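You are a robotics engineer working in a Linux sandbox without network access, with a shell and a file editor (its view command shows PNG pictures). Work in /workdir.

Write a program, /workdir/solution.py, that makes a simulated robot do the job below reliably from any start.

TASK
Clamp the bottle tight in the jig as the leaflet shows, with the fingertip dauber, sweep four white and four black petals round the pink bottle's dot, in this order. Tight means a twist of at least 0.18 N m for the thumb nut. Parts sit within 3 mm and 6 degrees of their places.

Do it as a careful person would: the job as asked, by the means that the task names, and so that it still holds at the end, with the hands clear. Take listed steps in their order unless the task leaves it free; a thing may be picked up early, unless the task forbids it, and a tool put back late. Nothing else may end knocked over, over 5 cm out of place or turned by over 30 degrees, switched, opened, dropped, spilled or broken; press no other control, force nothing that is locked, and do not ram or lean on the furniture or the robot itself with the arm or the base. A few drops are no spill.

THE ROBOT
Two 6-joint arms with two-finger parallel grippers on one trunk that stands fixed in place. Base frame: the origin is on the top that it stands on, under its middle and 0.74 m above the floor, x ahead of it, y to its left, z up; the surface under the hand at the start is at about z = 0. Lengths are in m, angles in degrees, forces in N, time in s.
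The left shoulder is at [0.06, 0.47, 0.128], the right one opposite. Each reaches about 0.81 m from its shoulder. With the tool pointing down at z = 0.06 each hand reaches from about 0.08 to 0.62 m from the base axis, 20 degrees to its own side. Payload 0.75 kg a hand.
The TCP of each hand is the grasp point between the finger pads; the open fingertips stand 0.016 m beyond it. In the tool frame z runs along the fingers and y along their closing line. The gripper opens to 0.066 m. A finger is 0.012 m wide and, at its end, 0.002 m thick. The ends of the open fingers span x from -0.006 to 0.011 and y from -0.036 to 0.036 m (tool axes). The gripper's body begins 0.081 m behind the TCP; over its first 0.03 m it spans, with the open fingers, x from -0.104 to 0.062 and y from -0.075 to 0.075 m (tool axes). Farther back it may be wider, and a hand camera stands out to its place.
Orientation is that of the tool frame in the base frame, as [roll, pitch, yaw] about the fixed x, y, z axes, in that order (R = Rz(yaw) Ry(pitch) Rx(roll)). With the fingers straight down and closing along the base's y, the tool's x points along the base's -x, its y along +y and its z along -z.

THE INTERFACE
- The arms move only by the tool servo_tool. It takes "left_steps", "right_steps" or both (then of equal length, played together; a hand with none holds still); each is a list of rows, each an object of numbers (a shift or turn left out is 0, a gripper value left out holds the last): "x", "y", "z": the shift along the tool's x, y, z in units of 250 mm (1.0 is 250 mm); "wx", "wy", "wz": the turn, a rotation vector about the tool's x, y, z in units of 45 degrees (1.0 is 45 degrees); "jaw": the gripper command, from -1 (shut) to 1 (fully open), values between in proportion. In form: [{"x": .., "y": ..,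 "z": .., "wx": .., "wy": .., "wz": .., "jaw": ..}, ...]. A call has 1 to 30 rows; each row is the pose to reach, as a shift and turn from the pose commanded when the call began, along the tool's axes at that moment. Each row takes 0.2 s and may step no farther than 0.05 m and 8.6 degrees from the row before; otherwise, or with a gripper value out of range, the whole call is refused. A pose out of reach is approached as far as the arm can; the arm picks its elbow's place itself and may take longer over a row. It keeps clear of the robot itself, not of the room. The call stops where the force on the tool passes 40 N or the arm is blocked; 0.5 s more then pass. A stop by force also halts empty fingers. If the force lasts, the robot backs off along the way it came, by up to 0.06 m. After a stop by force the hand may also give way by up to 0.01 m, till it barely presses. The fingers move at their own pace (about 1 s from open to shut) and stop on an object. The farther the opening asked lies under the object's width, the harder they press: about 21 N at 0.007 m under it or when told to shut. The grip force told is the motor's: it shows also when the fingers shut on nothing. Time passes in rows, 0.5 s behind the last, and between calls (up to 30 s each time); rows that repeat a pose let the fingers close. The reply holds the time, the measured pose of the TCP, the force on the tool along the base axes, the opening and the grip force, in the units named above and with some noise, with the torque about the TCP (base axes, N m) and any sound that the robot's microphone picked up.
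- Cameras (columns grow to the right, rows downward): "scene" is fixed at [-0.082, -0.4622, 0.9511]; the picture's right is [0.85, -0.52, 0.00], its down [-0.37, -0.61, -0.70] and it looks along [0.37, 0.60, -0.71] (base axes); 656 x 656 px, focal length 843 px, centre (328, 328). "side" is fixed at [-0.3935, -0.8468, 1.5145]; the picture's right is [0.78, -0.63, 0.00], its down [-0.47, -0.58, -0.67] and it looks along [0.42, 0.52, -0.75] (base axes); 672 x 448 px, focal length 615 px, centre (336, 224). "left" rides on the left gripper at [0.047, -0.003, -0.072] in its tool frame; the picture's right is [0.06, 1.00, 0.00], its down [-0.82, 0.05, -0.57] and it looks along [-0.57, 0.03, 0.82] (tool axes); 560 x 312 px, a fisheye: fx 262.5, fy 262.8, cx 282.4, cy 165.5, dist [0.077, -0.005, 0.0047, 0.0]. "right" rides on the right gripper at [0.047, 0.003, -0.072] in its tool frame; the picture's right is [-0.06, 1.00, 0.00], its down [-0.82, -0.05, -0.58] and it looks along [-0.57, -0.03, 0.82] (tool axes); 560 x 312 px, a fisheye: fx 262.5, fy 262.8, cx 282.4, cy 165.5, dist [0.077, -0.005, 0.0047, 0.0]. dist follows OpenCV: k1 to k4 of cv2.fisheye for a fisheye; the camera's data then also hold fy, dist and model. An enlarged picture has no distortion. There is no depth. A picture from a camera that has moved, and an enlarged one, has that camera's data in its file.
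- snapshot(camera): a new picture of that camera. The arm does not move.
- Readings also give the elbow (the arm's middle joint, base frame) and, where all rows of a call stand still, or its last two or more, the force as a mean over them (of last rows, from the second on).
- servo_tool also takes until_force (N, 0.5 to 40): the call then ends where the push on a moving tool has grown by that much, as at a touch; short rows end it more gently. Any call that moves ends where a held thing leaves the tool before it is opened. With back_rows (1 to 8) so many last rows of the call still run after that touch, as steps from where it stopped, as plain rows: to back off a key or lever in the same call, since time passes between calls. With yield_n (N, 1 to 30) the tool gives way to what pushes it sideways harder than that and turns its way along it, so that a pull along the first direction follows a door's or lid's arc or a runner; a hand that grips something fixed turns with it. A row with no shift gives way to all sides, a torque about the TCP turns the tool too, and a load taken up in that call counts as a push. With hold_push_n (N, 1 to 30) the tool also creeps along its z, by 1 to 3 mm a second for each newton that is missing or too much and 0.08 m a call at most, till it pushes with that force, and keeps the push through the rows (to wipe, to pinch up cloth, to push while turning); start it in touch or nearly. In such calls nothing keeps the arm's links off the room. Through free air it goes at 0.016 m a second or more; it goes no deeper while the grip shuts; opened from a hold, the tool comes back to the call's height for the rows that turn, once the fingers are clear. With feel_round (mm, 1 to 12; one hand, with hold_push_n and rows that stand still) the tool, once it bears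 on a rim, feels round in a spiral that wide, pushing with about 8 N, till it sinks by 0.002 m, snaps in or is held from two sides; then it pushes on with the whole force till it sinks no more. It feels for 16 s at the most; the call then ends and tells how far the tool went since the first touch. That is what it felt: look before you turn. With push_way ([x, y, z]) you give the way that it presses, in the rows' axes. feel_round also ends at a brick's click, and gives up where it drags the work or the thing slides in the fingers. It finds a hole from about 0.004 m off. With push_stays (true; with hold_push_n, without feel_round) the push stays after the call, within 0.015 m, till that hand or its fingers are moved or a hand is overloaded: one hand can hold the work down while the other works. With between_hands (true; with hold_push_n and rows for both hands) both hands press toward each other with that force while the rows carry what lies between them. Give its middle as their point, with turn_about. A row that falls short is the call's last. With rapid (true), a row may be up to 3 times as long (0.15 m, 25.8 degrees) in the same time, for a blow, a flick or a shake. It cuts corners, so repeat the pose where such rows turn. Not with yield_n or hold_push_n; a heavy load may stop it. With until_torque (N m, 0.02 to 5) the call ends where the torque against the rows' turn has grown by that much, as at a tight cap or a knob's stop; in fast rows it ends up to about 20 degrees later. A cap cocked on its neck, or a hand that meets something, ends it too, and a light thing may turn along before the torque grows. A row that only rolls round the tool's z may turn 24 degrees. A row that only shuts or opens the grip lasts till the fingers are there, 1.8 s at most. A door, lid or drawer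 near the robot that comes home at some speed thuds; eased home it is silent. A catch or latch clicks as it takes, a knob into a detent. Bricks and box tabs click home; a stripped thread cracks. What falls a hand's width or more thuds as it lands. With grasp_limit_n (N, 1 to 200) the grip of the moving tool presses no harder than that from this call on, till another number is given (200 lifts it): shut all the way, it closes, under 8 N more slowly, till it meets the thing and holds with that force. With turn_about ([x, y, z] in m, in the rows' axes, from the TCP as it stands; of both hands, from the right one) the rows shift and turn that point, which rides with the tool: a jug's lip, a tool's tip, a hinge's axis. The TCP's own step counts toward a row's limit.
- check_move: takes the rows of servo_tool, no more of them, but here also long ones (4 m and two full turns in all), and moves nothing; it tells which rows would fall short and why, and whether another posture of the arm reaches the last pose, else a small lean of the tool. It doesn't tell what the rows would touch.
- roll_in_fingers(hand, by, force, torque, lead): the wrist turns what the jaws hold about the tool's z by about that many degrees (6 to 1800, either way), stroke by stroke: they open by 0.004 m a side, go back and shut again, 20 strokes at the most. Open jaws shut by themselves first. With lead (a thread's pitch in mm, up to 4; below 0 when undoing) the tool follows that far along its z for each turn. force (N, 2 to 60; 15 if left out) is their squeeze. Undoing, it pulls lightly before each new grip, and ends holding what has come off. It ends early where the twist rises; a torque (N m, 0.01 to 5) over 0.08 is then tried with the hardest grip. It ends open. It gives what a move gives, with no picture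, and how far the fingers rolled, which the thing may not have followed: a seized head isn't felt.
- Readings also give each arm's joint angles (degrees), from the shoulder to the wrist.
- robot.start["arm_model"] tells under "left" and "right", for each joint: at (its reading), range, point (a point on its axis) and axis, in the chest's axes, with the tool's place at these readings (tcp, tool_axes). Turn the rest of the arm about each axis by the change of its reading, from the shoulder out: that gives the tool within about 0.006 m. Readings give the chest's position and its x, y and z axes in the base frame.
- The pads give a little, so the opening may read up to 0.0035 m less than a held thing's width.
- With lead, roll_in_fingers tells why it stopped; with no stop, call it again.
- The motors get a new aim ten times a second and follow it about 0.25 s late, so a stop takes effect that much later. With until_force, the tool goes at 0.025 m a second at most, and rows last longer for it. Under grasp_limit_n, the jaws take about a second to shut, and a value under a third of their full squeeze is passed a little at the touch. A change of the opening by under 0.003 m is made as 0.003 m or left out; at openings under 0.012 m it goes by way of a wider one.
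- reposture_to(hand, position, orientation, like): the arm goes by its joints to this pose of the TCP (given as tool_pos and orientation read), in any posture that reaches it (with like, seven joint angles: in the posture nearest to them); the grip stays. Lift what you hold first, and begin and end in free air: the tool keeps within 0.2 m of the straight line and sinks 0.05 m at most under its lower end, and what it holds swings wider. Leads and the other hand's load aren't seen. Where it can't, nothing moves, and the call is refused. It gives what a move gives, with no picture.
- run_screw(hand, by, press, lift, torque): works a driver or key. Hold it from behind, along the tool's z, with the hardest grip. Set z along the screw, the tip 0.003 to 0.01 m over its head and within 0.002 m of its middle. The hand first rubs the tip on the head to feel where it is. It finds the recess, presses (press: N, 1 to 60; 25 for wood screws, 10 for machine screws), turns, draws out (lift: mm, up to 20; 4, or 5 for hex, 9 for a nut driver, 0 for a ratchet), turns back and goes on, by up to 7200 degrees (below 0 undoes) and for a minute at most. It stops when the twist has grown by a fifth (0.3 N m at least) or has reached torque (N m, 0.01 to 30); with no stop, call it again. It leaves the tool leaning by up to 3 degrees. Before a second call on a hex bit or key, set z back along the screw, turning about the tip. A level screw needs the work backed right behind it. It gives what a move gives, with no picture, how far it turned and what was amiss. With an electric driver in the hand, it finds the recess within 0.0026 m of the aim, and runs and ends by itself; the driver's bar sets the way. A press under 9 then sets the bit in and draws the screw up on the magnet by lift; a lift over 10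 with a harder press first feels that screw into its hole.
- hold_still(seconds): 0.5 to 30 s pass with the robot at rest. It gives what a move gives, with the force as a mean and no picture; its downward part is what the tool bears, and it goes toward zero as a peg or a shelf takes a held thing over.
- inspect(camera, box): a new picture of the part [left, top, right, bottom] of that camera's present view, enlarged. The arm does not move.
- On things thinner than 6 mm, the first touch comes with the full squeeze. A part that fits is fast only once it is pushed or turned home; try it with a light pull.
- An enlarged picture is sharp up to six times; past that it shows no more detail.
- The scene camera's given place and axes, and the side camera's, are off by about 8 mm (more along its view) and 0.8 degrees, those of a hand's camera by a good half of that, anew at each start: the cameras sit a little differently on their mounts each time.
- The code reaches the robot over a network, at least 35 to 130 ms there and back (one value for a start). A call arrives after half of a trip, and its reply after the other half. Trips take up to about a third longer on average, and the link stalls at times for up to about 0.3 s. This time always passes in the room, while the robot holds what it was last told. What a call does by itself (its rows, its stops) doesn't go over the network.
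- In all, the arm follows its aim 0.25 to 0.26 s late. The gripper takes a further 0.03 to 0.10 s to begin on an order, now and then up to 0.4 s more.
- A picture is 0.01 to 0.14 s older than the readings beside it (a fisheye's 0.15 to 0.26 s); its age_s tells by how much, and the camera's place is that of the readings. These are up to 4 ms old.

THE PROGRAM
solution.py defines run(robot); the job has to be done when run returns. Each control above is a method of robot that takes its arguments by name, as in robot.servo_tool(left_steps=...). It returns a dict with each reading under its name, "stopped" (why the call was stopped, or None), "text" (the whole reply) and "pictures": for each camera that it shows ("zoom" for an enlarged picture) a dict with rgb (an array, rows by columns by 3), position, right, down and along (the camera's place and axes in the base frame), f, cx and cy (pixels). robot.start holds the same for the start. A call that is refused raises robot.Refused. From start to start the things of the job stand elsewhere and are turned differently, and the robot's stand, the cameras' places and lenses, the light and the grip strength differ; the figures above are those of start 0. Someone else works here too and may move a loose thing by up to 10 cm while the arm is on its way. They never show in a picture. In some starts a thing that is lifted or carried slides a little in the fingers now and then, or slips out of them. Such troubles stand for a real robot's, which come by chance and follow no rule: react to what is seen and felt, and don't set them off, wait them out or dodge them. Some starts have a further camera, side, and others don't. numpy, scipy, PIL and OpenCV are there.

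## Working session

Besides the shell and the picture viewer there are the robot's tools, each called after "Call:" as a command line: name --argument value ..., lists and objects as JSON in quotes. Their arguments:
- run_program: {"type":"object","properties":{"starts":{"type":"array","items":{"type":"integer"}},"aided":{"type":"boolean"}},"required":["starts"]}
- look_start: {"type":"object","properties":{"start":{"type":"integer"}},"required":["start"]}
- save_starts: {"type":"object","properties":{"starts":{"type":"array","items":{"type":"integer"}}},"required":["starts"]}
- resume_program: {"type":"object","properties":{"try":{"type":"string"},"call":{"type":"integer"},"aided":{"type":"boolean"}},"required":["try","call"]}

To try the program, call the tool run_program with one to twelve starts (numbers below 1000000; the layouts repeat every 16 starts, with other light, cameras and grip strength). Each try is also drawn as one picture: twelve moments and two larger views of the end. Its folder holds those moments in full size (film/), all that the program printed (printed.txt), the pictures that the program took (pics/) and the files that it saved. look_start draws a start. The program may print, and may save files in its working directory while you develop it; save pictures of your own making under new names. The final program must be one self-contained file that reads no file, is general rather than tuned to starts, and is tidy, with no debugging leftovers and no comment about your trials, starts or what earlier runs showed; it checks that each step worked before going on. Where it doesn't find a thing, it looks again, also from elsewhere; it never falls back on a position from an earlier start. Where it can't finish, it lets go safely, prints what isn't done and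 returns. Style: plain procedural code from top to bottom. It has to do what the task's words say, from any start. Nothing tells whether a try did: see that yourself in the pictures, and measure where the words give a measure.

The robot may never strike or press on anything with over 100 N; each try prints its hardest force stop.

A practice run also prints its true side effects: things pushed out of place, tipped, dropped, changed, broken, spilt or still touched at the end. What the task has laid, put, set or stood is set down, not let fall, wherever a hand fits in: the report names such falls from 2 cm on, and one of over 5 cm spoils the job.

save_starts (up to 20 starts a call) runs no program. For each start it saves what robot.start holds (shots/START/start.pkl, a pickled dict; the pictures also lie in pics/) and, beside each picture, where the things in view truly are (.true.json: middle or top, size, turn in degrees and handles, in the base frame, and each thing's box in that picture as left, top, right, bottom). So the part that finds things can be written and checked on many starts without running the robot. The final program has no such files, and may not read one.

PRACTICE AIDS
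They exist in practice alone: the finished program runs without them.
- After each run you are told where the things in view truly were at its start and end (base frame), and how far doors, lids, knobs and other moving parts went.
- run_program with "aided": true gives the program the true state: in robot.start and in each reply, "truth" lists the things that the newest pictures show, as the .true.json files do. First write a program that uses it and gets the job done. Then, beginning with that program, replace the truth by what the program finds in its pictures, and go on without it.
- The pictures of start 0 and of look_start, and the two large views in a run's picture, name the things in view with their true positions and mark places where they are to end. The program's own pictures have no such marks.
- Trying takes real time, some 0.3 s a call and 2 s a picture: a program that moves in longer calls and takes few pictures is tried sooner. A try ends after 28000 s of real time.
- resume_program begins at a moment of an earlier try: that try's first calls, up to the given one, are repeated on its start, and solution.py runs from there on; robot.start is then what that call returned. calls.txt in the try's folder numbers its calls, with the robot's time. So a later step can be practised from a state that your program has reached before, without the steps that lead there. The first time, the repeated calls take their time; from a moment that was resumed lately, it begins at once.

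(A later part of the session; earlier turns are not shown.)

```bash
cd /workdir; ls; wc -l src/*; cat build.sh; diff -rq src /tmp/src_046
```

```text
__pycache__
build.sh
dev.py
dev_hooks.py
dev_vis.py
last.sh
mont.py
pics
runs
shots
solution.py
src
start0
step.sh
sum.sh
tools
zs.py
    63 src/a_geom.py
   205 src/b_shapes.py
   282 src/c_vision.py
   197 src/d_arm.py
   144 src/e_plan.py
   110 src/f_look.py
    95 src/g_find.py
   220 src/g_survey.py
   413 src/h_handle.py
    88 src/i_nuts.py
   279 src/j_paint.py
   130 src/k_main.py
  2226 total
#!/bin/bash
# build.sh main.py : development build
cat src/[a-y]_*.py dev_hooks.py "$@" > solution.py && python3 -m py_compile solution.py
Files src/b_shapes.py and /tmp/src_046/b_shapes.py differ
Files src/g_survey.py and /tmp/src_046/g_survey.py differ
```

```bash
cd /workdir; cat src/a_geom.py src/b_shapes.py
```

```text
from functools import cache
from heapq import heappop, heappush
from itertools import product

import cv2
import numpy as np
from scipy.ndimage import grey_opening, median_filter
from scipy.optimize import least_squares
from scipy.spatial import ConvexHull
from scipy.spatial.transform import Rotation

MM = 0.001
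DEG = np.pi / 180


# ---------------------------------------------------------------- poses (4 x 4 matrices)

def pose(p=(0, 0, 0), R=np.eye(3)):
    T = np.eye(4)
    T[:3, :3], T[:3, 3] = R, p
    return T


def shift(x=0.0, y=0.0, z=0.0):
    return pose((x, y, z))


def turn(axis, degrees):
    return pose(R=Rotation.from_euler(axis, degrees, degrees=True).as_matrix())


def inv(T):
    return pose(-T[:3, :3].T @ T[:3, 3], T[:3, :3].T)


def carry(T, points):
    return np.asarray(points) @ T[:3, :3].T + T[:3, 3]


def from_vector(v):
    return pose(v[:3], Rotation.from_rotvec(v[3:]).as_matrix())


def to_vector(T):
    return np.r_[T[:3, 3], Rotation.from_matrix(T[:3, :3]).as_rotvec()]


def unit(v):
    return v / np.maximum(np.linalg.norm(v, axis=-1, keepdims=True), 1e-12)


def heading(T):
    return np.arctan2(T[1, 0], T[0, 0]) / DEG


def wrap(degrees, period=360):
    return (degrees + period / 2) % period - period / 2


def spread(mm, degrees):
    """Six standard deviations of a pose, from millimetres and degrees (one figure or three each)."""
    return np.r_[np.ones(3) * mm * MM, np.ones(3) * degrees * DEG]


# ---------------------------------------------------------------- shapes (built from millimetres)

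def stroke(a, b, pitch=2.0):
    """Points along a straight edge, each with the edge's direction."""
    a, b = np.array(a, float), np.array(b, float)
    length = np.linalg.norm(b - a)
    trim = min(1.0 / length, 0.3)
    s = np.linspace(trim, 1 - trim, max(1, int(length / pitch)))[:, None]
    return np.c_[(a + s * (b - a)) * MM, np.tile((b - a) / length, (len(s), 1))]


def polygon(corners, pitch=2.0):
    return np.concatenate([stroke(a, b, pitch) for a, b in zip(corners, np.roll(corners, -1, 0))])


def rectangle(y, width, depth, z, pitch=2.0):
    return polygon([(a * width / 2, y + b * depth / 2, z) for a, b in ((1, 1), (-1, 1), (-1, -1), (1, -1))], pitch)


def ring(x, y, z, radius, count=24):
    a = np.arange(count) * 2 * np.pi / count
    return np.c_[np.c_[x + radius * np.cos(a), y + radius * np.sin(a), z + 0 * a] * MM, -np.sin(a), np.cos(a), 0 * a]


def plate_edges(profile, thickness, smooth=()):
    """Edges of an upright plate with this (x, z) profile; smooth corners have no edge across."""
    half = thickness / 2
    faces = [polygon([(x, y, z) for x, z in profile]) for y in (half, -half)]
    return faces + [stroke((x, -half, z), (x, half, z), 1.0) for k, (x, z) in enumerate(profile) if k not in smooth]


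def solid(points, grow=-0.25):
    """The points' convex hull: its face planes, moved outward by grow, and its corners."""
    hull = ConvexHull(np.array(points, float))
    planes = np.unique(np.round(hull.equations, 5), axis=0)
    return {"planes": np.c_[planes[:, :3], (planes[:, 3] - grow) * MM], "corners": hull.points[hull.vertices] * MM}


def block(xs, ys, zs, grow=-0.25):
    return solid([(x, y, z) for x in xs for y in ys for z in zs], grow)


def slab(profile, thickness):
    return solid([(x, y, z) for x, z in profile for y in (thickness / 2, -thickness / 2)])


def turned(origin, axis, profile, grow=-0.4):
    """The convex solid of a (length, radius) profile turned round an axis."""
    u = np.array([0, 1.0, 0])
    v = np.cross(axis, u)
    return solid([np.array(origin) + s * np.array(axis) + r * (u * np.cos(a) + v * np.sin(a))
                  for s, r in profile for a in np.arange(12) * np.pi / 6], grow)


def lathe(origin, axis, profile, pitch=2.0):
    """Samples of a (length, radius) profile, from which a round part's contour is worked out."""
    lengths, radii = np.array(profile, float).T
    s = np.arange(lengths[0] + 0.5, lengths[-1], pitch)
    slope = np.interp(s + 0.5, lengths, radii) - np.interp(s - 0.5, lengths, radii)
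    return np.array(origin) * MM, np.array(axis, float), s * MM, np.interp(s, lengths, radii) * MM, slope


def shape(edges, solids, lathes=(), tint=None):
    return {"edges": np.concatenate([np.zeros((0, 6))] + list(edges)), "solids": solids, "lathes": lathes, "tint": tint}


def skin(solids, pitch):
    """Points spread over the surface of solids, about pitch millimetres apart."""
    points = []
    for body in solids:
        for a, b, c in body["corners"][ConvexHull(body["corners"]).simplices]:
            count = int(max(np.linalg.norm(side) for side in (a - b, b - c, c - a)) / (pitch * MM)) + 2
            u, v = np.triu_indices(count)
            points.append(a + np.outer(u, b - a) / (count - 1) + np.outer(count - 1 - v, c - a) / (count - 1))
    points = np.concatenate([body["corners"] for body in solids] + points)
    return points[np.unique(np.round(points / (0.8 * pitch * MM)), axis=0, return_index=True)[1]]


# ---------------------------------------------------------------- the things of the job

PLATE, SLOT_FLOOR = 18.0, 6.0        # heights in the jig, whose y runs toward the bottle's neck
SHANK_TOP, STUD_TOP = 102.0, 123.0   # a stud's shank fits the parts' holes closely, its threaded end loosely
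RACK_FLOOR = 4.0                     # the height at which parts stand in their rack
# A tint is a set of weights for the logarithms of red, green and blue, and the least sum that counts.
TEAL, RED = ((-1, 0.5, 0.5), 0.08), ((1, -1, 0), 0.42)
YELLOW, PINK = ((0.3, 0.7, -1), 0.58), ((0.3, -1, 0.7), 0.0)
STUDS = ((36, 90), (-36, 90))
SLOTS = ((-105, 81), (-15, 81), (-154, 51), (154, 51))
BOTTLE_PROFILE = ((-145, 22), (-142, 28), (-137, 31.3), (-130, 33.4), (-120, 35.1), (-100, 35.8), (-15, 35.8),
                  (-5, 35.4), (5, 33.6), (15, 30.1), (25, 26.3), (35, 23.3), (45, 21.5), (70, 19.3), (100, 16.4),
                  (117, 13.8), (145, 13.3))


def jig_shape():
    edges = [rectangle(0, 110, 350, PLATE, 4), rectangle(0, 110, 350, 0, 8)]
    edges += [rectangle(y, length, 13, PLATE) for y, length in SLOTS] + [ring(x, y, STUD_TOP, 3, 12) for x, y in STUDS]
    studs = [turned((x, y, 0), (0, 0, 1), ((PLATE, 4), (STUD_TOP - 1, 4))) for x, y in STUDS]
    return shape(edges, [block((-55, 55), (-175, 175), (0, PLATE))] + studs,
                 [lathe((x, y, 0), (0, 0, 1), ((PLATE + 4, 4), (STUD_TOP - 2, 4))) for x, y in STUDS])


def saddle_shape():
    profile = [(-40, 0), (40, 0), (40, 45.5), (30, 45.5), (0, 15.5), (-30, 45.5), (-40, 45.5)]
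    halves = [slab([(-side, 0), (40 * side, 0), (40 * side, 45.5), (30 * side, 45.5), (-side, 14.5)], 12)
              for side in (1, -1)]
    return shape(plate_edges(profile, 11.8), halves, tint=TEAL)


def stop_shape():
    arc = [(14 + 11 * np.cos(a), 67 + 11 * np.sin(a)) for a in np.linspace(0, np.pi / 2, 4)]
    profile = [(-25, 0), (25, 0)] + arc + [(-x, z) for x, z in arc[::-1]]
    corners = [lathe((x, 0, 67), (0, 1, 0), ((-5.5, 11), (5.5, 11)), 0.7) for x in (14, -14)]
    return shape(plate_edges(profile, 11.8, smooth=range(2, 10)), [slab(profile, 12)], corners, RED)


def rest_shape():
    profile = [(-48, 0), (48, 0), (48, 74), (20, 74), (20, 35.7), (-20, 35.7), (-20, 74), (-48, 74)]
    posts = [block((20 * side, 48 * side), (-10, 10), (0, 74)) for side in (1, -1)]
    return shape(plate_edges(profile, 19.8) + [ring(x, 0, 74, 4.8, 16) for x, _ in STUDS],
                 posts + [block((-22, 22), (-10, 10), (0, 35.7))])


def bar_shape():
    profile = [(-48, 0), (48, 0), (48, 14), (-48, 14)]
    return shape(plate_edges(profile, 19.8) + [ring(x, 0, 14, 4.8, 16) for x, _ in STUDS], [slab(profile, 20)],
                 tint=YELLOW)


def nut_shape():
    """A black disc on a brass boss."""
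    disc, boss = ((5.5, 13.7), (16, 13.7), (17, 13.3)), ((0, 7.2), (5.5, 7.2))
    rings = ((17, 13.3, 36), (17, 4.2, 16), (5.5, 13.7, 36), (0, 7.2, 20), (0, 4.2, 16))
    return shape([ring(0, 0, *each) for each in rings], [turned((0, 0, 0), (0, 0, 1), profile) for profile in (disc, boss)],
                 [lathe((0, 0, 0), (0, 0, 1), profile[:2], 1.0) for profile in (disc, boss)])


def bottle_shape():
    """The bottle lies with its middle at the origin and its neck toward -x."""
    pieces = [turned((0, 0, 0), (-1, 0, 0), BOTTLE_PROFILE[a:b], -0.8) for a, b in ((0, 10), (9, 12), (11, 17))]
    ends = [ring(0, 0, -s, r, 24)[:, [2, 0, 1, 5, 3, 4]] for s, r in ((-145, 22), (144, 12))]
    return shape(ends, pieces, [lathe((0, 0, 0), (-1, 0, 0), BOTTLE_PROFILE[:-1])], PINK)


def rack_shape():
    slots = ((-75, 83), (-25, 53), (25, 83), (75, 53))
    return shape([rectangle(0, 100, 200, 14, 3)] + [rectangle(y, length, 15, 14) for y, length in slots],
                 [block((-50, 50), (-100, 100), (0, 14))])


def dauber_shape():
    """The dauber stands on its tip."""
    foam = [(6 - 6 * np.cos(a), 6 * np.sin(a)) for a in np.linspace(0.05, np.pi / 2, 8)] + [(12, 6)]
    profiles = (foam, ((12, 8), (89, 8), (92, 6)))
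    return shape([ring(0, 0, 12, 8, 36)], [turned((0, 0, 0), (0, 0, 1), profile, -0.25) for profile in profiles],
                 [lathe((0, 0, 0), (0, 0, 1), profile, 1.0) for profile in profiles])


def handle_shape():
    """What shows of the dauber above its block."""
    profile = ((32, 8), (89, 8), (92, 6))
    return shape([ring(0, 0, 92, 6.5)], [turned((0, 0, 0), (0, 0, 1), profile)], [lathe((0, 0, 0), (0, 0, 1), profile)])


def holder_shape():
    uprights = [stroke((x, y, 0), (x, y, 34)) for x in (22.5, -22.5) for y in (22.5, -22.5)]
    return shape([rectangle(0, 45, 45, 34), rectangle(0, 45, 45, 0), ring(0, 0, 34, 9.1)] + uprights,
                 [block((-22.5, 22.5), (-22.5, 22.5), (0, 34))])


def kind(name, shape_of_part, colour, grips=(), height=0.0, falls=(), holds=()):
    """A sort of part.

    colour gives the ranges of its lightness, redness and yellowness, as logarithms and beside the table's wood.
    A grip is a place (x, z) on the part for the fingertips, the turn of their closing line from the
    part's y, and the width that they close on. height is that of the part's origin over the table.
    falls are the turns in which it may come to rest when it drops, the nearest to upright first, and holds are
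    the grips for standing it up again: a place (x, z), the part's axis along the closing line, and the width.
    """
    points = skin(shape_of_part["solids"], 8)
    middle = pose(-(points.min(0) + points.max(0)) / 2)
    postures = [shift(z=-carry(fall @ middle, points)[:, 2].min()) @ fall @ middle for fall in falls]
    return {"name": name, "shape": shape_of_part, "skin": points, "colour": colour, "grips": grips, "holds": holds,
            "postures": [shift(z=height * MM)] + postures}


ON_END, FLAT = turn("y", -90), turn("x", 90)
ANY = (-9, 9)
WOOD, PAPER = (ANY, (-0.07, 0.25), (-0.12, 0.2)), ((-0.45, 9), (-0.26, -0.07), (-0.31, -0.13))
WHITE, BLACK = ((0.15, 9), (-0.3, -0.07), (-0.4, -0.15)), ((-9, -0.8), (-0.3, -0.08), (-0.4, -0.17))
SADDLE = kind("saddle", saddle_shape(), (ANY, (-9, -0.3), (-9, -0.13)), ((24, 25, 0, 12), (32, 33, 0, 12), (-24, 25, 0, 12)),
              falls=(ON_END, FLAT), holds=((35, 23, "z", 46), (24, 22, "y", 12)))
STOP = kind("end stop", stop_shape(), (ANY, (0.32, 9), ANY), ((4, 42, 0, 12), (4, 60, 0, 12)),
            falls=(ON_END, FLAT), holds=((0, 48, "x", 50), (0, 48, "y", 12)))
REST = kind("neck rest", rest_shape(), ((-9, -0.25), (-0.08, 0.22), (-0.24, 0.12)),
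            ((0, 26, 0, 20), (34, 60, 0, 20), (34, 60, 90, 28), (34, 60, -90, 28)),
            falls=(ON_END, FLAT), holds=((34, 58, "x", 28), (34, 50, "y", 20)))
BOTTLE = kind("bottle", bottle_shape(), ((-0.4, 9), (-0.13, 0.1), (-9, -0.29)), height=40)
BAR = kind("clamp bar", bar_shape(), (ANY, (-0.2, 0.2), (0.22, 9)), [(x, z, 0, 20) for x in (10, -10) for z in (5, 8)],
           falls=(ON_END, FLAT), holds=((20, 7, "z", 14), (20, 7, "y", 20)))
NUT = kind("thumb nut", nut_shape(), ((-9, -0.2), (-0.27, -0.07), (-0.4, -0.14)), ((1, 6, 0, 28),),
           falls=[turn("y", -tilt) for tilt in (47, 90, 180)], holds=((0, 10.5, "y", 28),))
HANDLE = kind("dauber", handle_shape(), (ANY, (-9, -0.22), (-0.08, 9)), height=4)
DAUBER = kind("dauber", dauber_shape(), HANDLE["colour"], height=4)
HOLDER = kind("dauber's block", holder_shape(), WOOD)
```

```bash
cd /workdir; cat src/c_vision.py
```

```text
# ---------------------------------------------------------------- pictures and edge fitting

def prepare(picture):
    """A picture's lens data, with a smoothed copy in which edges count by their contrast."""
    view = dict(picture)
    view["image"] = cv2.GaussianBlur(np.log(picture["rgb"].astype(np.float32) + 20), (0, 0), 0.7)
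    view["told"] = pose(picture["position"],
                        Rotation.from_matrix(np.c_[picture["right"], picture["down"], picture["along"]]).as_matrix())
    view["camera"], view["open"] = view["told"], np.ones(picture["rgb"].shape[:2], np.uint8)
    return view


def project(view, points):
    """Pixels of points given in the camera's frame."""
    x, y, z = points[..., 0], points[..., 1], points[..., 2]
    if view.get("model") == "fisheye":
        r = np.maximum(np.hypot(x, y), 1e-9)
        angle = np.minimum(np.arctan2(r, z), 1.5)
        scale = angle * np.polyval(np.r_[view["dist"][::-1], 1], angle ** 2) / r
    else:
        scale = 1 / np.maximum(z, 1e-3)
    return np.stack([view["cx"] + view["f"] * x * scale, view["cy"] + view.get("fy", view["f"]) * y * scale], -1)


def rays(view, pixels):
    """Unit directions of pixels in the camera's frame."""
    xy = (np.asarray(pixels, float) - [view["cx"], view["cy"]]) / [view["f"], view.get("fy", view["f"])]
    if view.get("model") != "fisheye":
        return unit(np.concatenate([xy, np.ones_like(xy[..., :1])], -1))
    table = np.linspace(0, 1.5, 300)
    angle = np.interp(np.linalg.norm(xy, axis=-1, keepdims=True),
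                      table * np.polyval(np.r_[view["dist"][::-1], 1], table ** 2), table)
    return np.concatenate([unit(xy) * np.sin(angle), np.cos(angle)], -1)


def on_level(view, camera, pixels, z):
    """Where the rays through these pixels meet the level plane at height z."""
    ways = rays(view, pixels) @ camera[:3, :3].T
    return camera[:3, 3] + ways * (z - camera[2, 3]) / np.minimum(ways[..., 2:], -1e-3)


def in_frame(view, pixels, margin=3):
    rows, columns = view["rgb"].shape[:2]
    return ((pixels >= margin) & (pixels <= [columns - 1 - margin, rows - 1 - margin])).all(-1)


def sample(image, pixels):
    flat = pixels.reshape(len(pixels), -1, 2).astype(np.float32)
    values = cv2.remap(image, flat, None, cv2.INTER_LINEAR, borderMode=cv2.BORDER_REPLICATE)
    return values.reshape(pixels.shape[:-1] + image.shape[2:])


def hidden(eye, points, things):
    """Which points lie behind a solid of these things, seen from the eye."""
    covered = np.zeros(len(points), bool)
    for thing in things:
        back = inv(thing["pose"])
        start, ends = carry(back, eye), carry(back, points)
        for body in thing["shape"]["solids"]:
            planes = body["planes"]
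            gap = planes[:, :3] @ start + planes[:, 3]
            rate = (ends - start) @ planes[:, :3].T
            crossing = -gap / np.where(np.abs(rate) < 1e-12, 1e-12, rate)
            enter = np.where(rate < 0, crossing, 0).max(1)
            leave = np.where(rate >= 0, crossing, 1).min(1)
            covered |= enter < leave
    return covered


def outline(thing, eye):
    """Points and directions, in the thing's frame, of its edges and of its round parts' contours."""
    eye = carry(inv(thing["pose"]), eye)
    rows = [thing["shape"]["edges"]]
    for origin, axis, s, r, slope in thing["shape"]["lathes"]:
        along = (eye - origin) @ axis
        across = eye - origin - along * axis
        toward, aside = unit(across), np.cross(axis, unit(across))
        cosine = (r + slope * (along - s)) / max(np.linalg.norm(across), 1e-6)
        seen = np.abs(cosine) < 0.95
        for side in (1, -1):
            out = np.outer(cosine[seen], toward) + side * np.outer(np.sqrt(1 - cosine[seen] ** 2), aside)
            points = origin + np.outer(s[seen], axis) + r[seen, None] * out
            rows.append(np.c_[points, unit(np.cross(out - np.outer(slope[seen], axis), eye - points))])
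    return np.concatenate(rows)


def traces(view, relative, edges):
    """Pixels and unit normals of edge points; relative is their thing's pose in the camera's frame."""
    points = carry(relative, edges[:, :3])
    pixels = project(view, points)
    along = project(view, points + 1e-4 * edges[:, 3:] @ relative[:3, :3].T) - pixels
    return pixels, unit(along[:, ::-1] * [1, -1])


def visible_edges(view, camera, thing, blockers):
    edges = outline(thing, camera[:3, 3])
    points = carry(thing["pose"], edges[:, :3])
    sight = unit(points - camera[:3, 3])
    keep = in_frame(view, project(view, carry(inv(camera), points))) & (sight @ camera[:3, 2] > 0.3)
    keep &= np.abs((sight * (edges[:, 3:] @ thing["pose"][:3, :3].T)).sum(1)) < 0.995
    edges, points = edges[keep], points[keep]
    return edges[~hidden(camera[:3, 3], points, [thing] + [b for b in blockers if b is not thing])]


def tinted(colours, tint):
    """How surely, from 0 to 1, these logarithmic colours are of a tint."""
    return np.clip(0.5 + (colours @ np.float32(tint[0]) - tint[1]) / 0.12, 0, 1)


def nearest_steps(view, pixels, normals, reach, tint=None):
    """For each point, the distance along its normal to the likeliest colour step, and its strength.

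    With a tint, steps that have it on one side are preferred.
    """
    offsets = np.arange(-reach - 1.5, reach + 1.6, 0.5)
    tangents = normals[:, ::-1] * [1, -1]
    lines = pixels[:, None] + offsets[:, None] * normals[:, None]
    profile = sum(sample(view["image"], lines + k * tangents[:, None]) for k in (-2, -1, 0, 1, 2)) / 5
    slope = np.linalg.norm(profile[:, 4:] - profile[:, :-4], axis=-1)
    middle, before, after = slope[:, 1:-1], slope[:, :-2], slope[:, 2:]
    places = offsets[3:-3] + 0.25 * (after - before) / np.maximum(2 * middle - before - after, 1e-6)
    peaks = (middle >= before) & (middle > after)
    merit = np.where(peaks, np.sqrt(np.minimum(middle, 0.8)) * np.exp(-0.5 * (offsets[3:-3] / (0.8 * reach)) ** 2), 0)
    if tint:
        own = tinted(profile, tint)
        merit *= 0.25 + 0.75 * np.maximum(own[:, :-6], own[:, 6:])
    best = merit.argmax(1)[:, None]
    strength = np.take_along_axis(np.where(peaks, middle, 0), best, 1)[:, 0]
    return np.where(strength > 0, np.take_along_axis(places, best, 1)[:, 0], 0), strength


def edge_rates(view, relative, edges, normals):
    """How far the edge points move along their normals as their thing shifts and turns in its own frame."""
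    points = carry(relative, edges[:, :3])
    base = project(view, points)
    push = np.stack([((project(view, points + 1e-5 * axis) - base) * normals).sum(1) / 1e-5
                     for axis in relative[:3, :3].T], 1)
    return np.c_[push, np.cross(edges[:, :3], push)]


def transfer(T):
    """Carries a small shift and turn from the frame at T to the frame that T is given in."""
    A = np.zeros((6, 6))
    A[:3, :3] = A[3:, 3:] = T[:3, :3]
    A[:3, 3:] = np.cross(T[:3, 3], T[:3, :3].T).T
    return A


def fit(views, camera, things, blockers=(), doubt=None, reaches=(8, 5, 3, 2, 2)):
    """Moves the camera and the things until the things' edges lie on the pictures' colour steps.

    The views share one camera. doubt is the covariance of its pose (None: it is fixed); a thing's
    "doubt" tells how far it may be from its "guess". Each thing gets a new "pose", its "match"
    (the share of its edges that were found) and their "count". Returns the camera's pose.
    """
    first, size = camera, 6 * (len(things) + 1)
    finest = min(view["f"] for view in views)
    for reach in reaches:
        found = []
        for view in views:
            span = min(reach * (view["f"] / finest if reach > 2 else 1), 30)
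            for k, thing in enumerate(things):
                edges = visible_edges(view, camera, thing, list(things) + list(blockers))
                if len(edges):
                    pixels, normals = traces(view, inv(camera) @ thing["pose"], edges)
                    offsets, strength = nearest_steps(view, pixels, normals, span, thing["shape"]["tint"])
                    crowding = np.minimum(1, view["f"] / 400) if len(views) > 1 else 1
                    found.append((view, k, edges, normals, pixels + offsets[:, None] * normals,
                                  crowding * np.clip((strength - 0.04) / 0.15, 0, 1), span))
        for _ in range(3):
            H, g = np.zeros((size, size)), np.zeros(size)
            H[:6, :6] = np.linalg.inv(np.eye(6) * 1e-14 + (0 if doubt is None else doubt))
            g[:6] = -H[:6, :6] @ to_vector(inv(first) @ camera)
            for k, thing in enumerate(things):
                own = slice(6 * k + 6, 6 * k + 12)
                H[own, own] = np.linalg.inv(np.eye(6) * 1e-14 + thing["doubt"])
                g[own] = -H[own, own] @ to_vector(inv(thing["guess"]) @ thing["pose"])
                thing["count"], thing["hits"] = 0, 0
            for view, k, edges, normals, targets, trust, span in found:
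                relative = inv(camera) @ things[k]["pose"]
                miss = ((targets - project(view, carry(relative, edges[:, :3]))) * normals).sum(1)
                scale = max(0.35 * span, 0.7)
                weight = trust / (1 + (miss / scale) ** 2) ** 2 / (2 * scale) ** 2
                J = np.zeros((len(edges), size))
                J[:, 6 * k + 6:6 * k + 12] = edge_rates(view, relative, edges, normals)
                J[:, :6] = -J[:, 6 * k + 6:6 * k + 12] @ transfer(inv(relative))
                H += J.T @ (J * weight[:, None])
                g += J.T @ (weight * miss)
                things[k]["count"] += len(edges)
                things[k]["hits"] += ((trust > 0.1) & (np.abs(miss) < 1.2 + 0.0008 * view["f"])).sum()
            step = np.linalg.solve(H, g)
            camera = camera @ from_vector(step[:6])
            for k, thing in enumerate(things):
                thing["pose"] = thing["pose"] @ from_vector(step[6 * k + 6:6 * k + 12])
    for thing in things:
        thing["match"] = thing["hits"] / max(thing["count"], 1)
    views[0]["doubt"] = np.linalg.inv(H)[:6, :6]
    return camera


def edge_maps(view, slack):
    """For eight edge directions, how strong an edge of that direction lies within slack pixels."""
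    dx, dy = (cv2.Sobel(view["image"], cv2.CV_32F, *order) / 4 for order in ((1, 0), (0, 1)))
    total = np.sqrt((dx ** 2 + dy ** 2).sum(-1)) + 1e-6
    disc = cv2.getStructuringElement(cv2.MORPH_ELLIPSE, (2 * slack + 1, 2 * slack + 1))
    maps = []
    for angle in np.arange(8) * np.pi / 8:
        part = np.linalg.norm(dx * np.cos(angle) + dy * np.sin(angle), axis=-1) / total
        strength = (np.clip((total - 0.06) / 0.25, 0, 1) * part ** 10).astype(np.float32)
        maps.append(cv2.GaussianBlur(cv2.dilate(strength, disc), (0, 0), 0.5 * slack + 0.3))
    return np.stack(maps)


def agreement(view, maps, relatives, edges):
    """Mean edge strength under a thing's edges, for many poses of it in the camera's frame."""
    points = np.einsum("kij,nj->kni", relatives[:, :3, :3], edges[:, :3]) + relatives[:, None, :3, 3]
    pixels = project(view, points)
    along = project(view, points + 1e-3 * np.einsum("kij,nj->kni", relatives[:, :3, :3], edges[:, 3:])) - pixels
    bins = np.round(np.arctan2(-along[..., 0], along[..., 1]) * 8 / np.pi).astype(int) % 8
    inside = in_frame(view, pixels, 1)
    u, v = np.round(np.where(inside[..., None], pixels, 0)).astype(int).transpose(2, 0, 1)
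    return np.where(inside, maps[bins, v, u], 0.15).mean(1)


def scatter(T, covariance, count, rng):
    """Poses drawn at random round T, with this covariance in T's own frame."""
    steps = rng.multivariate_normal(np.zeros(6), covariance, count, method="eigh")
    moves = np.tile(np.eye(4), (count, 1, 1))
    moves[:, :3, :3], moves[:, :3, 3] = Rotation.from_rotvec(steps[:, 3:]).as_matrix(), steps[:, :3]
    return T @ moves


def climb(first, covariance, merit, count):
    """The pose of the highest merit round a first one, by ever narrower random tries; merit gets them and a slack."""
    rng, seeds = np.random.default_rng(0), first[None]
    for slack, narrowing in ((5, 1.1), (3, 0.35), (2, 0.15), (1, 0.06)):
        tries = np.concatenate([seeds] + [scatter(T, covariance * narrowing ** 2, count // len(seeds), rng)
                                          for T in seeds])
        seeds = tries[np.argsort(-merit(tries, slack))[:12]]
    return seeds[0]


def search(view, camera, thing, blockers, covariance, count=2500):
    """The pose of a thing that suits the picture's edges best, within a covariance round its pose."""
    edges = visible_edges(view, camera, thing, blockers)
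    if len(edges) < 10:
        return thing["pose"]
    edges, precision = edges[::1 + len(edges) // 160], np.linalg.inv(covariance + np.eye(6) * 1e-10)

    def merit(tries, slack):
        away = inv(thing["pose"]) @ tries
        away = np.c_[away[:, :3, 3], Rotation.from_matrix(away[:, :3, :3]).as_rotvec()]
        return agreement(view, edge_maps(view, slack), inv(camera) @ tries, edges) - 0.002 * ((away @ precision) * away).sum(1)

    return climb(thing["pose"], covariance, merit, count)


def placed(shape, T, mm=0.0, degrees=0.0, pivot=np.eye(4)):
    """A thing of this shape, believed to be at T within so many millimetres and degrees, in the axes of its pivot."""
    A = transfer(pivot)
    return {"shape": shape, "pose": T, "guess": T, "doubt": A @ np.diag(spread(np.array(mm), np.array(degrees)) ** 2) @ A.T}


def locate(view, camera, guesses, blockers):
    """Searches a picture for a thing within ever wider doubts, until it is plainly found.

    Each guess is the thing with one such doubt. Returns the one whose fit explains the most edges.
    """
    best, most = guesses[0], 0
    for thing in guesses:
        wide = np.trace(thing["doubt"][3:, 3:]) > (9 * DEG) ** 2 or np.trace(thing["doubt"][:3, :3]) > (15 * MM) ** 2
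        thing["pose"] = search(view, camera, thing, blockers, thing["doubt"], 4000 if wide else 1000)
        fit([view], camera, [thing], blockers, reaches=(4, 3, 2, 2))
        if thing["count"] <= 20:
            thing["match"] = 0.0
        elif 2 * thing["hits"] - thing["count"] > 1.1 * most:
            best, most = thing, 2 * thing["hits"] - thing["count"]
        if len(guesses) > 1 and guesses[0]["match"] <= 0.87: debug("      located %.2f of %d" % (thing["match"], thing["count"]))  # debug
        if best["match"] > 0.87:
            break
    return best
```

```bash
cd /workdir; cat src/d_arm.py src/e_plan.py
```

```text
# ---------------------------------------------------------------- the arms

JOINTS = [0, 1, 3, 4, 5, 6]            # the third of the seven readings belongs to no joint
DOWN = pose(R=np.diag([-1.0, 1.0, -1.0]))
FULL_OPENING, EMPTY = 66.0, 6.0        # millimetres; fingers that shut further than EMPTY hold nothing
WRIST_REACH = 0.597                    # from the shoulder, with the elbow still a little bent
TIPS = shift(3.9 * MM, 0, 15.5 * MM)   # the point between the fingertips, in the tool's frame
# What is unknown about an arm: six joint offsets (degrees), the sag of shoulder, elbow and
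# wrist (degrees per N m), and the place of its foot beside the jig (mm).
ERROR_SPREAD = np.r_[2.0, 2.0, 2.0, 3.0, 3.0, 3.0, 0.2, 0.4, 1.0, 1.0, 20.0, 20.0, 1.0]


class Failed(Exception):
    """A step of the job could not be done."""


def new_arm(robot, side):
    first = robot.start
    arm = {"robot": robot, "side": side, "model": first["arm_model"][side], "errors": np.zeros(len(ERROR_SPREAD)),
           "error_doubt": np.diag(ERROR_SPREAD ** 2), "sightings": [], "fix": np.zeros(6), "load": None,
           "chest": pose(first["chest position"], np.array(first["chest axes"]).T)}
    note(arm, first)
    arm["mount"] = inv(arm["read"]) @ prepare(first["pictures"][side])["told"]
    arm["home"] = arm["angles"]
    arm["foot"] = carry(arm["chest"], arm["model"]["point"][0]) * [1, 1, 0]
    return arm


def note(arm, reply):
    side = arm["side"]
    arm["reply"] = reply
    arm["read"] = pose(reply[side + "_tool_pos"],
                       Rotation.from_euler("xyz", reply[side + "_orientation"], degrees=True).as_matrix())
    arm["angles"] = np.array(reply[side + "_joint angles"])[JOINTS]
    arm["opening"] = reply[side + "_opening"] / MM
    arm["force"] = np.array(reply.get(side + "_mean force", reply[side + "_force"]))
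    return reply


def forward(arm, angles):
    """Tool poses, joint axes and points on them, for rows of six joint angles."""
    model, angles = arm["model"], np.atleast_2d(angles)
    T = np.tile(arm["chest"], (len(angles), 1, 1))
    axes, points = [], []
    for column, k in enumerate(JOINTS):
        axis, point = unit(np.array(model["axis"][k])), np.array(model["point"][k])
        axes.append(T[:, :3, :3] @ axis)
        points.append(T[:, :3, :3] @ point + T[:, :3, 3])
        step = np.tile(np.eye(4), (len(angles), 1, 1))
        step[:, :3, :3] = Rotation.from_rotvec(np.outer(angles[:, column] - model["at"][k], axis) * DEG).as_matrix()
        step[:, :3, 3] = point - step[:, :3, :3] @ point
        T = T @ step
    tool = pose(model["tcp"], Rotation.from_matrix(np.array(model["tool_axes"]).T).as_matrix())
    return T @ tool, np.stack(axes, 1), np.stack(points, 1)


def warp(arm, angles, errors):
    """Transforms from the tool's pose as read to its true pose, for rows of joint angles."""
    tools, axes, points = forward(arm, angles)
    hand = tools[:, :3, :3] @ [-0.015, 0, -0.11] + tools[:, :3, 3]
    masses = ((0.8, (points[:, 1] + points[:, 2]) / 2, 1), (0.9, (points[:, 2] + points[:, 4]) / 2, 2), (0.75, hand, 4))
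    bent = np.atleast_2d(angles) + errors[:6]
    for joint, sag in zip((1, 2, 3, 4), errors[6:10]):
        for mass, middle, last in masses:
            if joint <= last:
                bent[:, joint] += sag * (np.cross(middle - points[:, joint], [0, 0, -9.8 * mass]) * axes[:, joint]).sum(1)
    return pose(errors[10:] * MM) @ forward(arm, bent)[0] @ np.linalg.inv(tools)


def true_pose(arm, angles):
    return warp(arm, angles, arm["errors"])[0] @ forward(arm, angles)[0][0]


def hand_pose(arm):
    """Where the tool truly is: the reading, corrected by the calibration and by the last look."""
    T = warp(arm, arm["angles"], arm["errors"])[0] @ arm["read"]
    return pose(T[:3, 3] + arm["fix"][:3], Rotation.from_rotvec(arm["fix"][3:]).as_matrix() @ T[:3, :3])


def correct(arm, true):
    """Takes over a true pose of the tool that was seen in a picture."""
    T = warp(arm, arm["angles"], arm["errors"])[0] @ arm["read"]
    arm["fix"] = np.r_[true[:3, 3] - T[:3, 3], to_vector(true @ inv(T))[3:]]


def pose_doubt(arm):
    """Covariance of the tool's true pose, in its own frame."""
    base = warp(arm, arm["angles"], arm["errors"])[0] @ arm["read"]
    rates = np.stack([to_vector(inv(base) @ warp(arm, arm["angles"], arm["errors"] + 0.01 * step)[0] @ arm["read"])
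                      for step in np.eye(len(ERROR_SPREAD))], 1) / 0.01
    return rates @ arm["error_doubt"] @ rates.T + np.diag(spread(1.0, 0.3) ** 2)


def calibrate(arm):
    """Fits the arm's errors to all the tool poses that were seen against the jig."""
    angles, reads, trues, weights = (np.array(column) for column in zip(*arm["sightings"]))

    def misses(errors):
        gaps = np.linalg.inv(trues) @ warp(arm, angles, errors) @ reads
        gaps = np.c_[gaps[:, :3, 3], Rotation.from_matrix(gaps[:, :3, :3]).as_rotvec()]
        return np.r_[np.einsum("kij,kj->ki", weights, gaps).ravel(), errors / ERROR_SPREAD]

    result = least_squares(misses, arm["errors"], loss="soft_l1", f_scale=2.0)
    arm["errors"], arm["error_doubt"] = result.x, np.linalg.inv(result.jac.T @ result.jac)


def joint_rates(arm, angles):
    """How the tool shifts and turns, in the base's axes, for each degree of each joint."""
    tools, axes, points = forward(arm, angles)
    return np.r_[np.cross(axes[0], tools[0, :3, 3] - points[0]).T, axes[0].T] * DEG


def overreach(arm, angles):
    """For rows of joint angles, how far they are beyond a safe range (degrees) or reach (mm); below zero within both."""
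    low, high = np.array(arm["model"]["range"])[JOINTS].T
    points = forward(arm, angles)[2]
    beyond = np.maximum(low + 3 - angles, angles - high + 3).max(-1)
    return np.maximum(beyond, (np.linalg.norm(points[:, 4] - points[:, 1], axis=1) - WRIST_REACH) / MM)


def angles_for(arm, target):
    """Joint angles that put the tool at a true pose with the elbow up, or None if it is out of reach."""
    bearing = np.arctan2(*(target[:3, 3] - 0.19 * target[:3, 2] - arm["foot"])[1::-1]) / DEG
    angles = np.array([arm["model"]["axis"][0][2] * bearing, 10.0, 100.0, 0.0, 70.0, 0.0])
    tools, axes, _ = forward(arm, angles)
    angles[5] = wrap(heading(inv(tools[0]) @ target) * np.sign(axes[0, 5] @ tools[0, :3, 2]))
    for _ in range(20):
        tool = true_pose(arm, angles)
        gap = np.r_[target[:3, 3] - tool[:3, 3], to_vector(target @ inv(tool))[3:]]
        if np.abs(gap).max() < 1e-4:
            angles[5] = wrap(angles[5])
            return angles if overreach(arm, angles)[0] < 0 else None
        rates = joint_rates(arm, angles)
        step = np.linalg.solve(rates.T @ rates + 1e-9 * np.eye(6), rates.T @ gap)
        angles = angles + step * min(1, 25 / np.abs(step).max())
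    return None


def row(step, jaw=None):
    values = dict(zip(("x", "y", "z", "wx", "wy", "wz"), map(float, np.r_[step[:3] / 0.25, step[3:] / DEG / 45])))
    return values if jaw is None else {**values, "jaw": jaw}


def play(arm, rows, **options):
    """Plays rows. Unless options ask for a stop, a stop means that the hand has met or lost something."""
    try:
        reply = note(arm, arm["robot"].servo_tool(**{arm["side"] + "_steps": rows}, **options))
    except arm["robot"].Refused as refusal:
        raise Failed("a move of the %s arm was refused: %s" % (arm["side"], refusal))
    if reply["stopped"] and not options:
        raise Failed("the %s arm %s" % (arm["side"], reply["stopped"].split(";")[0]))
    return reply


def follow(arm, path, rest=1, **options):
    """Plays tool poses, given relative to the present one, in as few calls as they need."""
    path, origin = list(path) + [path[-1]] * rest, np.eye(4)
    for first in range(0, len(path), 30):
        reply = play(arm, [row(to_vector(inv(origin) @ T)) for T in path[first:first + 30]], **options)
        origin = path[first:first + 30][-1]
        if reply["stopped"]:
            break
    return reply


def eased(step, pace=20.0, spin=6.0):
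    """Shares of a step, row by row, that start and end gently: pace mm and spin degrees a row at most."""
    count = int(np.ceil(1.3 * max(np.linalg.norm(step[:3]) / MM / pace, np.linalg.norm(step[3:]) / DEG / spin, 0.1)))
    s = np.arange(1, count + 1) / count
    return s - 0.3 * np.sin(2 * np.pi * s) / (2 * np.pi)


def glide(arm, target, pace=20.0, rest=1, **options):
    """A straight move to a true pose near by."""
    step = to_vector(inv(hand_pose(arm)) @ target)
    return follow(arm, [from_vector(step * s) for s in eased(step, pace)], rest, **options)


def settle(arm, target, mm=(1.0, 1.0, 2.0), degrees=0.7, tries=12, point=np.eye(4)):
    """Nudges a point that rides with the tool to a true pose; the joints stick, so it takes many small steps."""
    for count in range(tries + 1):
        now = hand_pose(arm) @ point
        gap = np.r_[target[:3, 3] - now[:3, 3], to_vector(target @ inv(now))[3:]]
        if (np.abs(to_vector(inv(target) @ now)) <= spread(np.array(mm), np.array(degrees))).all():
            return True
        if count < tries:
            gap *= np.r_[0.55, 0.55, 0.8, 0.5, 0.5, 0.5] if count else 0.8
            aim = pose(now[:3, 3] + gap[:3], Rotation.from_rotvec(gap[3:]).as_matrix() @ now[:3, :3])
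            glide(arm, aim @ inv(point), rest=0)
    return False


def set_opening(arm, millimetres, rows=1, **options):
    jaw = float(np.clip(2 * millimetres / FULL_OPENING - 1, -1, 1))
    return play(arm, [{"jaw": jaw}] * rows, **options)


# ---------------------------------------------------------------- keeping clear

ROOMY = 0.02      # the distance from everything that long moves keep


def finger_solids(opening, grow):
    sections = (((8.9, -1), (0, 2), 15.5), ((20, -21), (5, 26), -39), ((26, -28), (6, 34), -52), ((20, -28), (8, 34), -80))
    return [solid([(x, side * (opening / 2 + y), z) for xs, ys, z in piece for x in xs for y in ys], grow)
            for side in (1, -1) for piece in (sections[:2], sections[1:])]


@cache
def hand_skin(opening):
    """Points on the fingers, the rail, the camera, the mount opposite it and the wrist, in the tool's frame."""
    body = (((-28, 26), (-75, 75), (-115, -81)), ((35, 62), (-12, 12), (-88, -64)),
            ((-104, -55), (-23, 23), (-140, -98)), ((-32, 32), (-35, 35), (-230, -115)))
    return np.concatenate([skin(finger_solids(opening, 0), 6), skin([block(*ranges) for ranges in body], 13)])


def distance_to(things, clouds):
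    """For each cloud of points, its least distance from the things' solids; below zero where it reaches into one."""
    least = np.full(len(clouds), ROOMY + 0.025)
    points, owners = clouds.reshape(-1, 3), np.repeat(np.arange(len(clouds)), clouds.shape[1])
    low, high = points.min(0), points.max(0)
    for thing in things:
        for body in thing["shape"]["solids"]:
            corners = carry(thing["pose"], body["corners"])
            start, end = corners.min(0) - least.max(), corners.max(0) + least.max()
            if (start < high).all() and (end > low).all():
                near = ((points > start) & (points < end)).all(1)
                gaps = carry(inv(thing["pose"]), points[near]) @ body["planes"][:, :3].T + body["planes"][:, 3]
                np.minimum.at(least, owners[near], gaps.max(1))
    return least


def obstacles(arm, room, *spared):
    """All that stands on the table, but for the held part and the spared ones."""
    parts = [part for part in room["parts"] if not any(part is other for other in (arm["load"], *spared))]
    return [room["jig"]] + room["racks"] + parts


def off_foot(points):
    """How far points, given from the arm's foot, are from the space that the robot keeps free round that foot."""
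    radius, height = np.hypot(points[..., 0], points[..., 1]), points[..., 2]
    return np.minimum(np.maximum(radius - 0.106, height - 0.076), np.maximum(radius - 0.068, height - 0.17)).min(-1)


def clearance(arm, room, angles, things, opening, cargo=None):
    """For rows of joint angles, how far the hand, points that it carries and the arm's links are from everything."""
    tools, axes, points = forward(arm, angles)
    true = warp(arm, angles, arm["errors"]) @ tools
    own = hand_skin(round(opening))
    hand = (own if cargo is None else np.concatenate([own, cargo])) @ true[:, :3, :3].transpose(0, 2, 1) + true[:, None, :3, 3]
    own = own @ tools[:, :3, :3].transpose(0, 2, 1) + tools[:, None, :3, 3]
    shoulder, elbow, wrist = points[:, 1], points[:, 2], points[:, 4]
    knee = shoulder + Rotation.from_rotvec(-11.3 * DEG * axes[:, 1]).apply(elbow - shoulder)
    links = np.concatenate([np.linspace(shoulder, knee, 16, axis=1), np.linspace(elbow, wrist, 12, axis=1)], 1)
    upper_arm = np.linalg.norm(own[:, ::5, None] - links[:, None, :12:2], axis=-1).min((1, 2)) - 0.05
    foot_error = arm["errors"][10:] * MM
    return np.min([distance_to(things + room["walls"], hand), distance_to(room["walls"], links + foot_error) - 0.022,
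                   hand[..., 2].min(1) + 0.007, upper_arm, off_foot(own - arm["foot"]),
                   off_foot(hand - arm["foot"] - foot_error) + 0.008], 0)


def cargo_of(arm):
    return carry(arm["grip"], arm["load"]["kind"]["skin"]) if arm["load"] else None


def swing(arm, goal, pace=28.0):
    """A move in which all joints turn evenly to the goal's angles."""
    fine = forward(arm, np.linspace(arm["angles"], goal, 21))[0]
    length, twist = (20 * max(np.linalg.norm(to_vector(inv(a) @ b)[part]) for a, b in zip(fine, fine[1:]))
                     for part in (slice(3), slice(3, 6)))
    shares = eased(np.r_[length, 0, 0, twist, 0, 0], pace if length > 0.08 else pace / 3, 8.0)
    arm["fix"] = np.zeros(6)
    follow(arm, inv(fine[0]) @ forward(arm, arm["angles"] + np.outer(shares, goal - arm["angles"]))[0])


def stations(a, b):
    """Joint angles at short intervals on an even move."""
    return np.linspace(a, b, int(np.abs(b - a)[:5].max() / 1.5 + abs(b - a)[5] / 8) + 3)


def way_out(arm, start, hub, measure):
    """Joint angles on the roomiest short way from start to the hub, found step by step on a lattice."""
    moves = np.array([move for move in product((-1, 0, 1), (-1, 0, 1), (0, 1)) if any(move)])
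    least = min(measure(start)[0] - 0.0015, 0.003)
    hub = np.r_[hub[:5], start[5]]
    queue, visited = [(0.0, 0.0, (0, 0, 0), [tuple(start)])], set()
    while queue and len(visited) < 500:
        _, cost, cell, way = heappop(queue)
        if cell not in visited:
            visited.add(cell)
            here = np.array(way[-1])
            if measure(here)[0] > ROOMY and measure(stations(here, hub)).min() > ROOMY:
                return np.array(way + [hub])
            steps = np.linalg.solve(joint_rates(arm, here), np.c_[moves * 0.012, 0 * moves].T).T * [1, 1, 1, 1, 1, 0]
            steps *= np.minimum(1, 10 / np.abs(steps).max(1, keepdims=True))
            gaps = np.minimum(measure(here + steps / 2), measure(here + steps))
            costs = cost + np.linalg.norm(moves, axis=1) * (1 + 4 * (1 - gaps / ROOMY).clip(0) ** 2)
            remaining = np.linalg.norm(forward(arm, here + steps)[0][:, :3, 3] - forward(arm, hub)[0][0, :3, 3], axis=1)
            for k in np.flatnonzero((gaps > least) & (overreach(arm, here + steps) < max(overreach(arm, here)[0], 0))):
                heappush(queue, (costs[k] + 2 * remaining[k] / 0.012, costs[k], tuple(cell + moves[k]),
                                 way + [tuple(here + steps[k])]))
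    raise Failed("the %s arm finds no clear way" % arm["side"])


def find_way(arm, room, goal):
    """Joint angles to pass on a clear way to the goal: by a hub in free air, with all short cuts that are as safe."""
    things, cargo = obstacles(arm, room), cargo_of(arm)

    def measure(angles):
        return clearance(arm, room, angles, things, arm["opening"], cargo)

    if measure(stations(arm["angles"], goal)).min() > ROOMY:
        return [goal]
    inward = unit(room["jig"]["pose"][:3, 3] - arm["foot"])
    hub = angles_for(arm, pose(arm["foot"] + 0.33 * inward + [0, 0, 0.25]) @ DOWN)
    way = np.concatenate([way_out(arm, arm["angles"], hub, measure), way_out(arm, goal, hub, measure)[::-1]])
    gaps, passed = measure(way).clip(None, ROOMY), [0]
    while passed[-1] < len(way) - 1:
        for k in range(len(way) - 1, passed[-1], -1):
            cut = stations(way[passed[-1]], way[k])
            nearest = np.linalg.norm(cut[:, None, :3] - way[passed[-1]:k + 1, :3], axis=-1).argmin(1)
            if k == passed[-1] + 1 or (measure(cut) > gaps[passed[-1] + nearest] - 0.002).all():
                passed.append(k)
                break
    debug("way with", len(passed) - 2, "vias; gaps", gaps[passed] / MM)
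    return way[passed[1:]]


def travel(arm, room, target, pace=28.0):
    """Goes to a true pose on a clear way."""
    goal = angles_for(arm, target)
    if goal is None:
        raise Failed("a pose is out of the %s arm's reach" % arm["side"])
    for angles in find_way(arm, room, goal):
        swing(arm, angles, pace)


def go_home(arm, room):
    for angles in find_way(arm, room, arm["home"]):
        swing(arm, angles)
```

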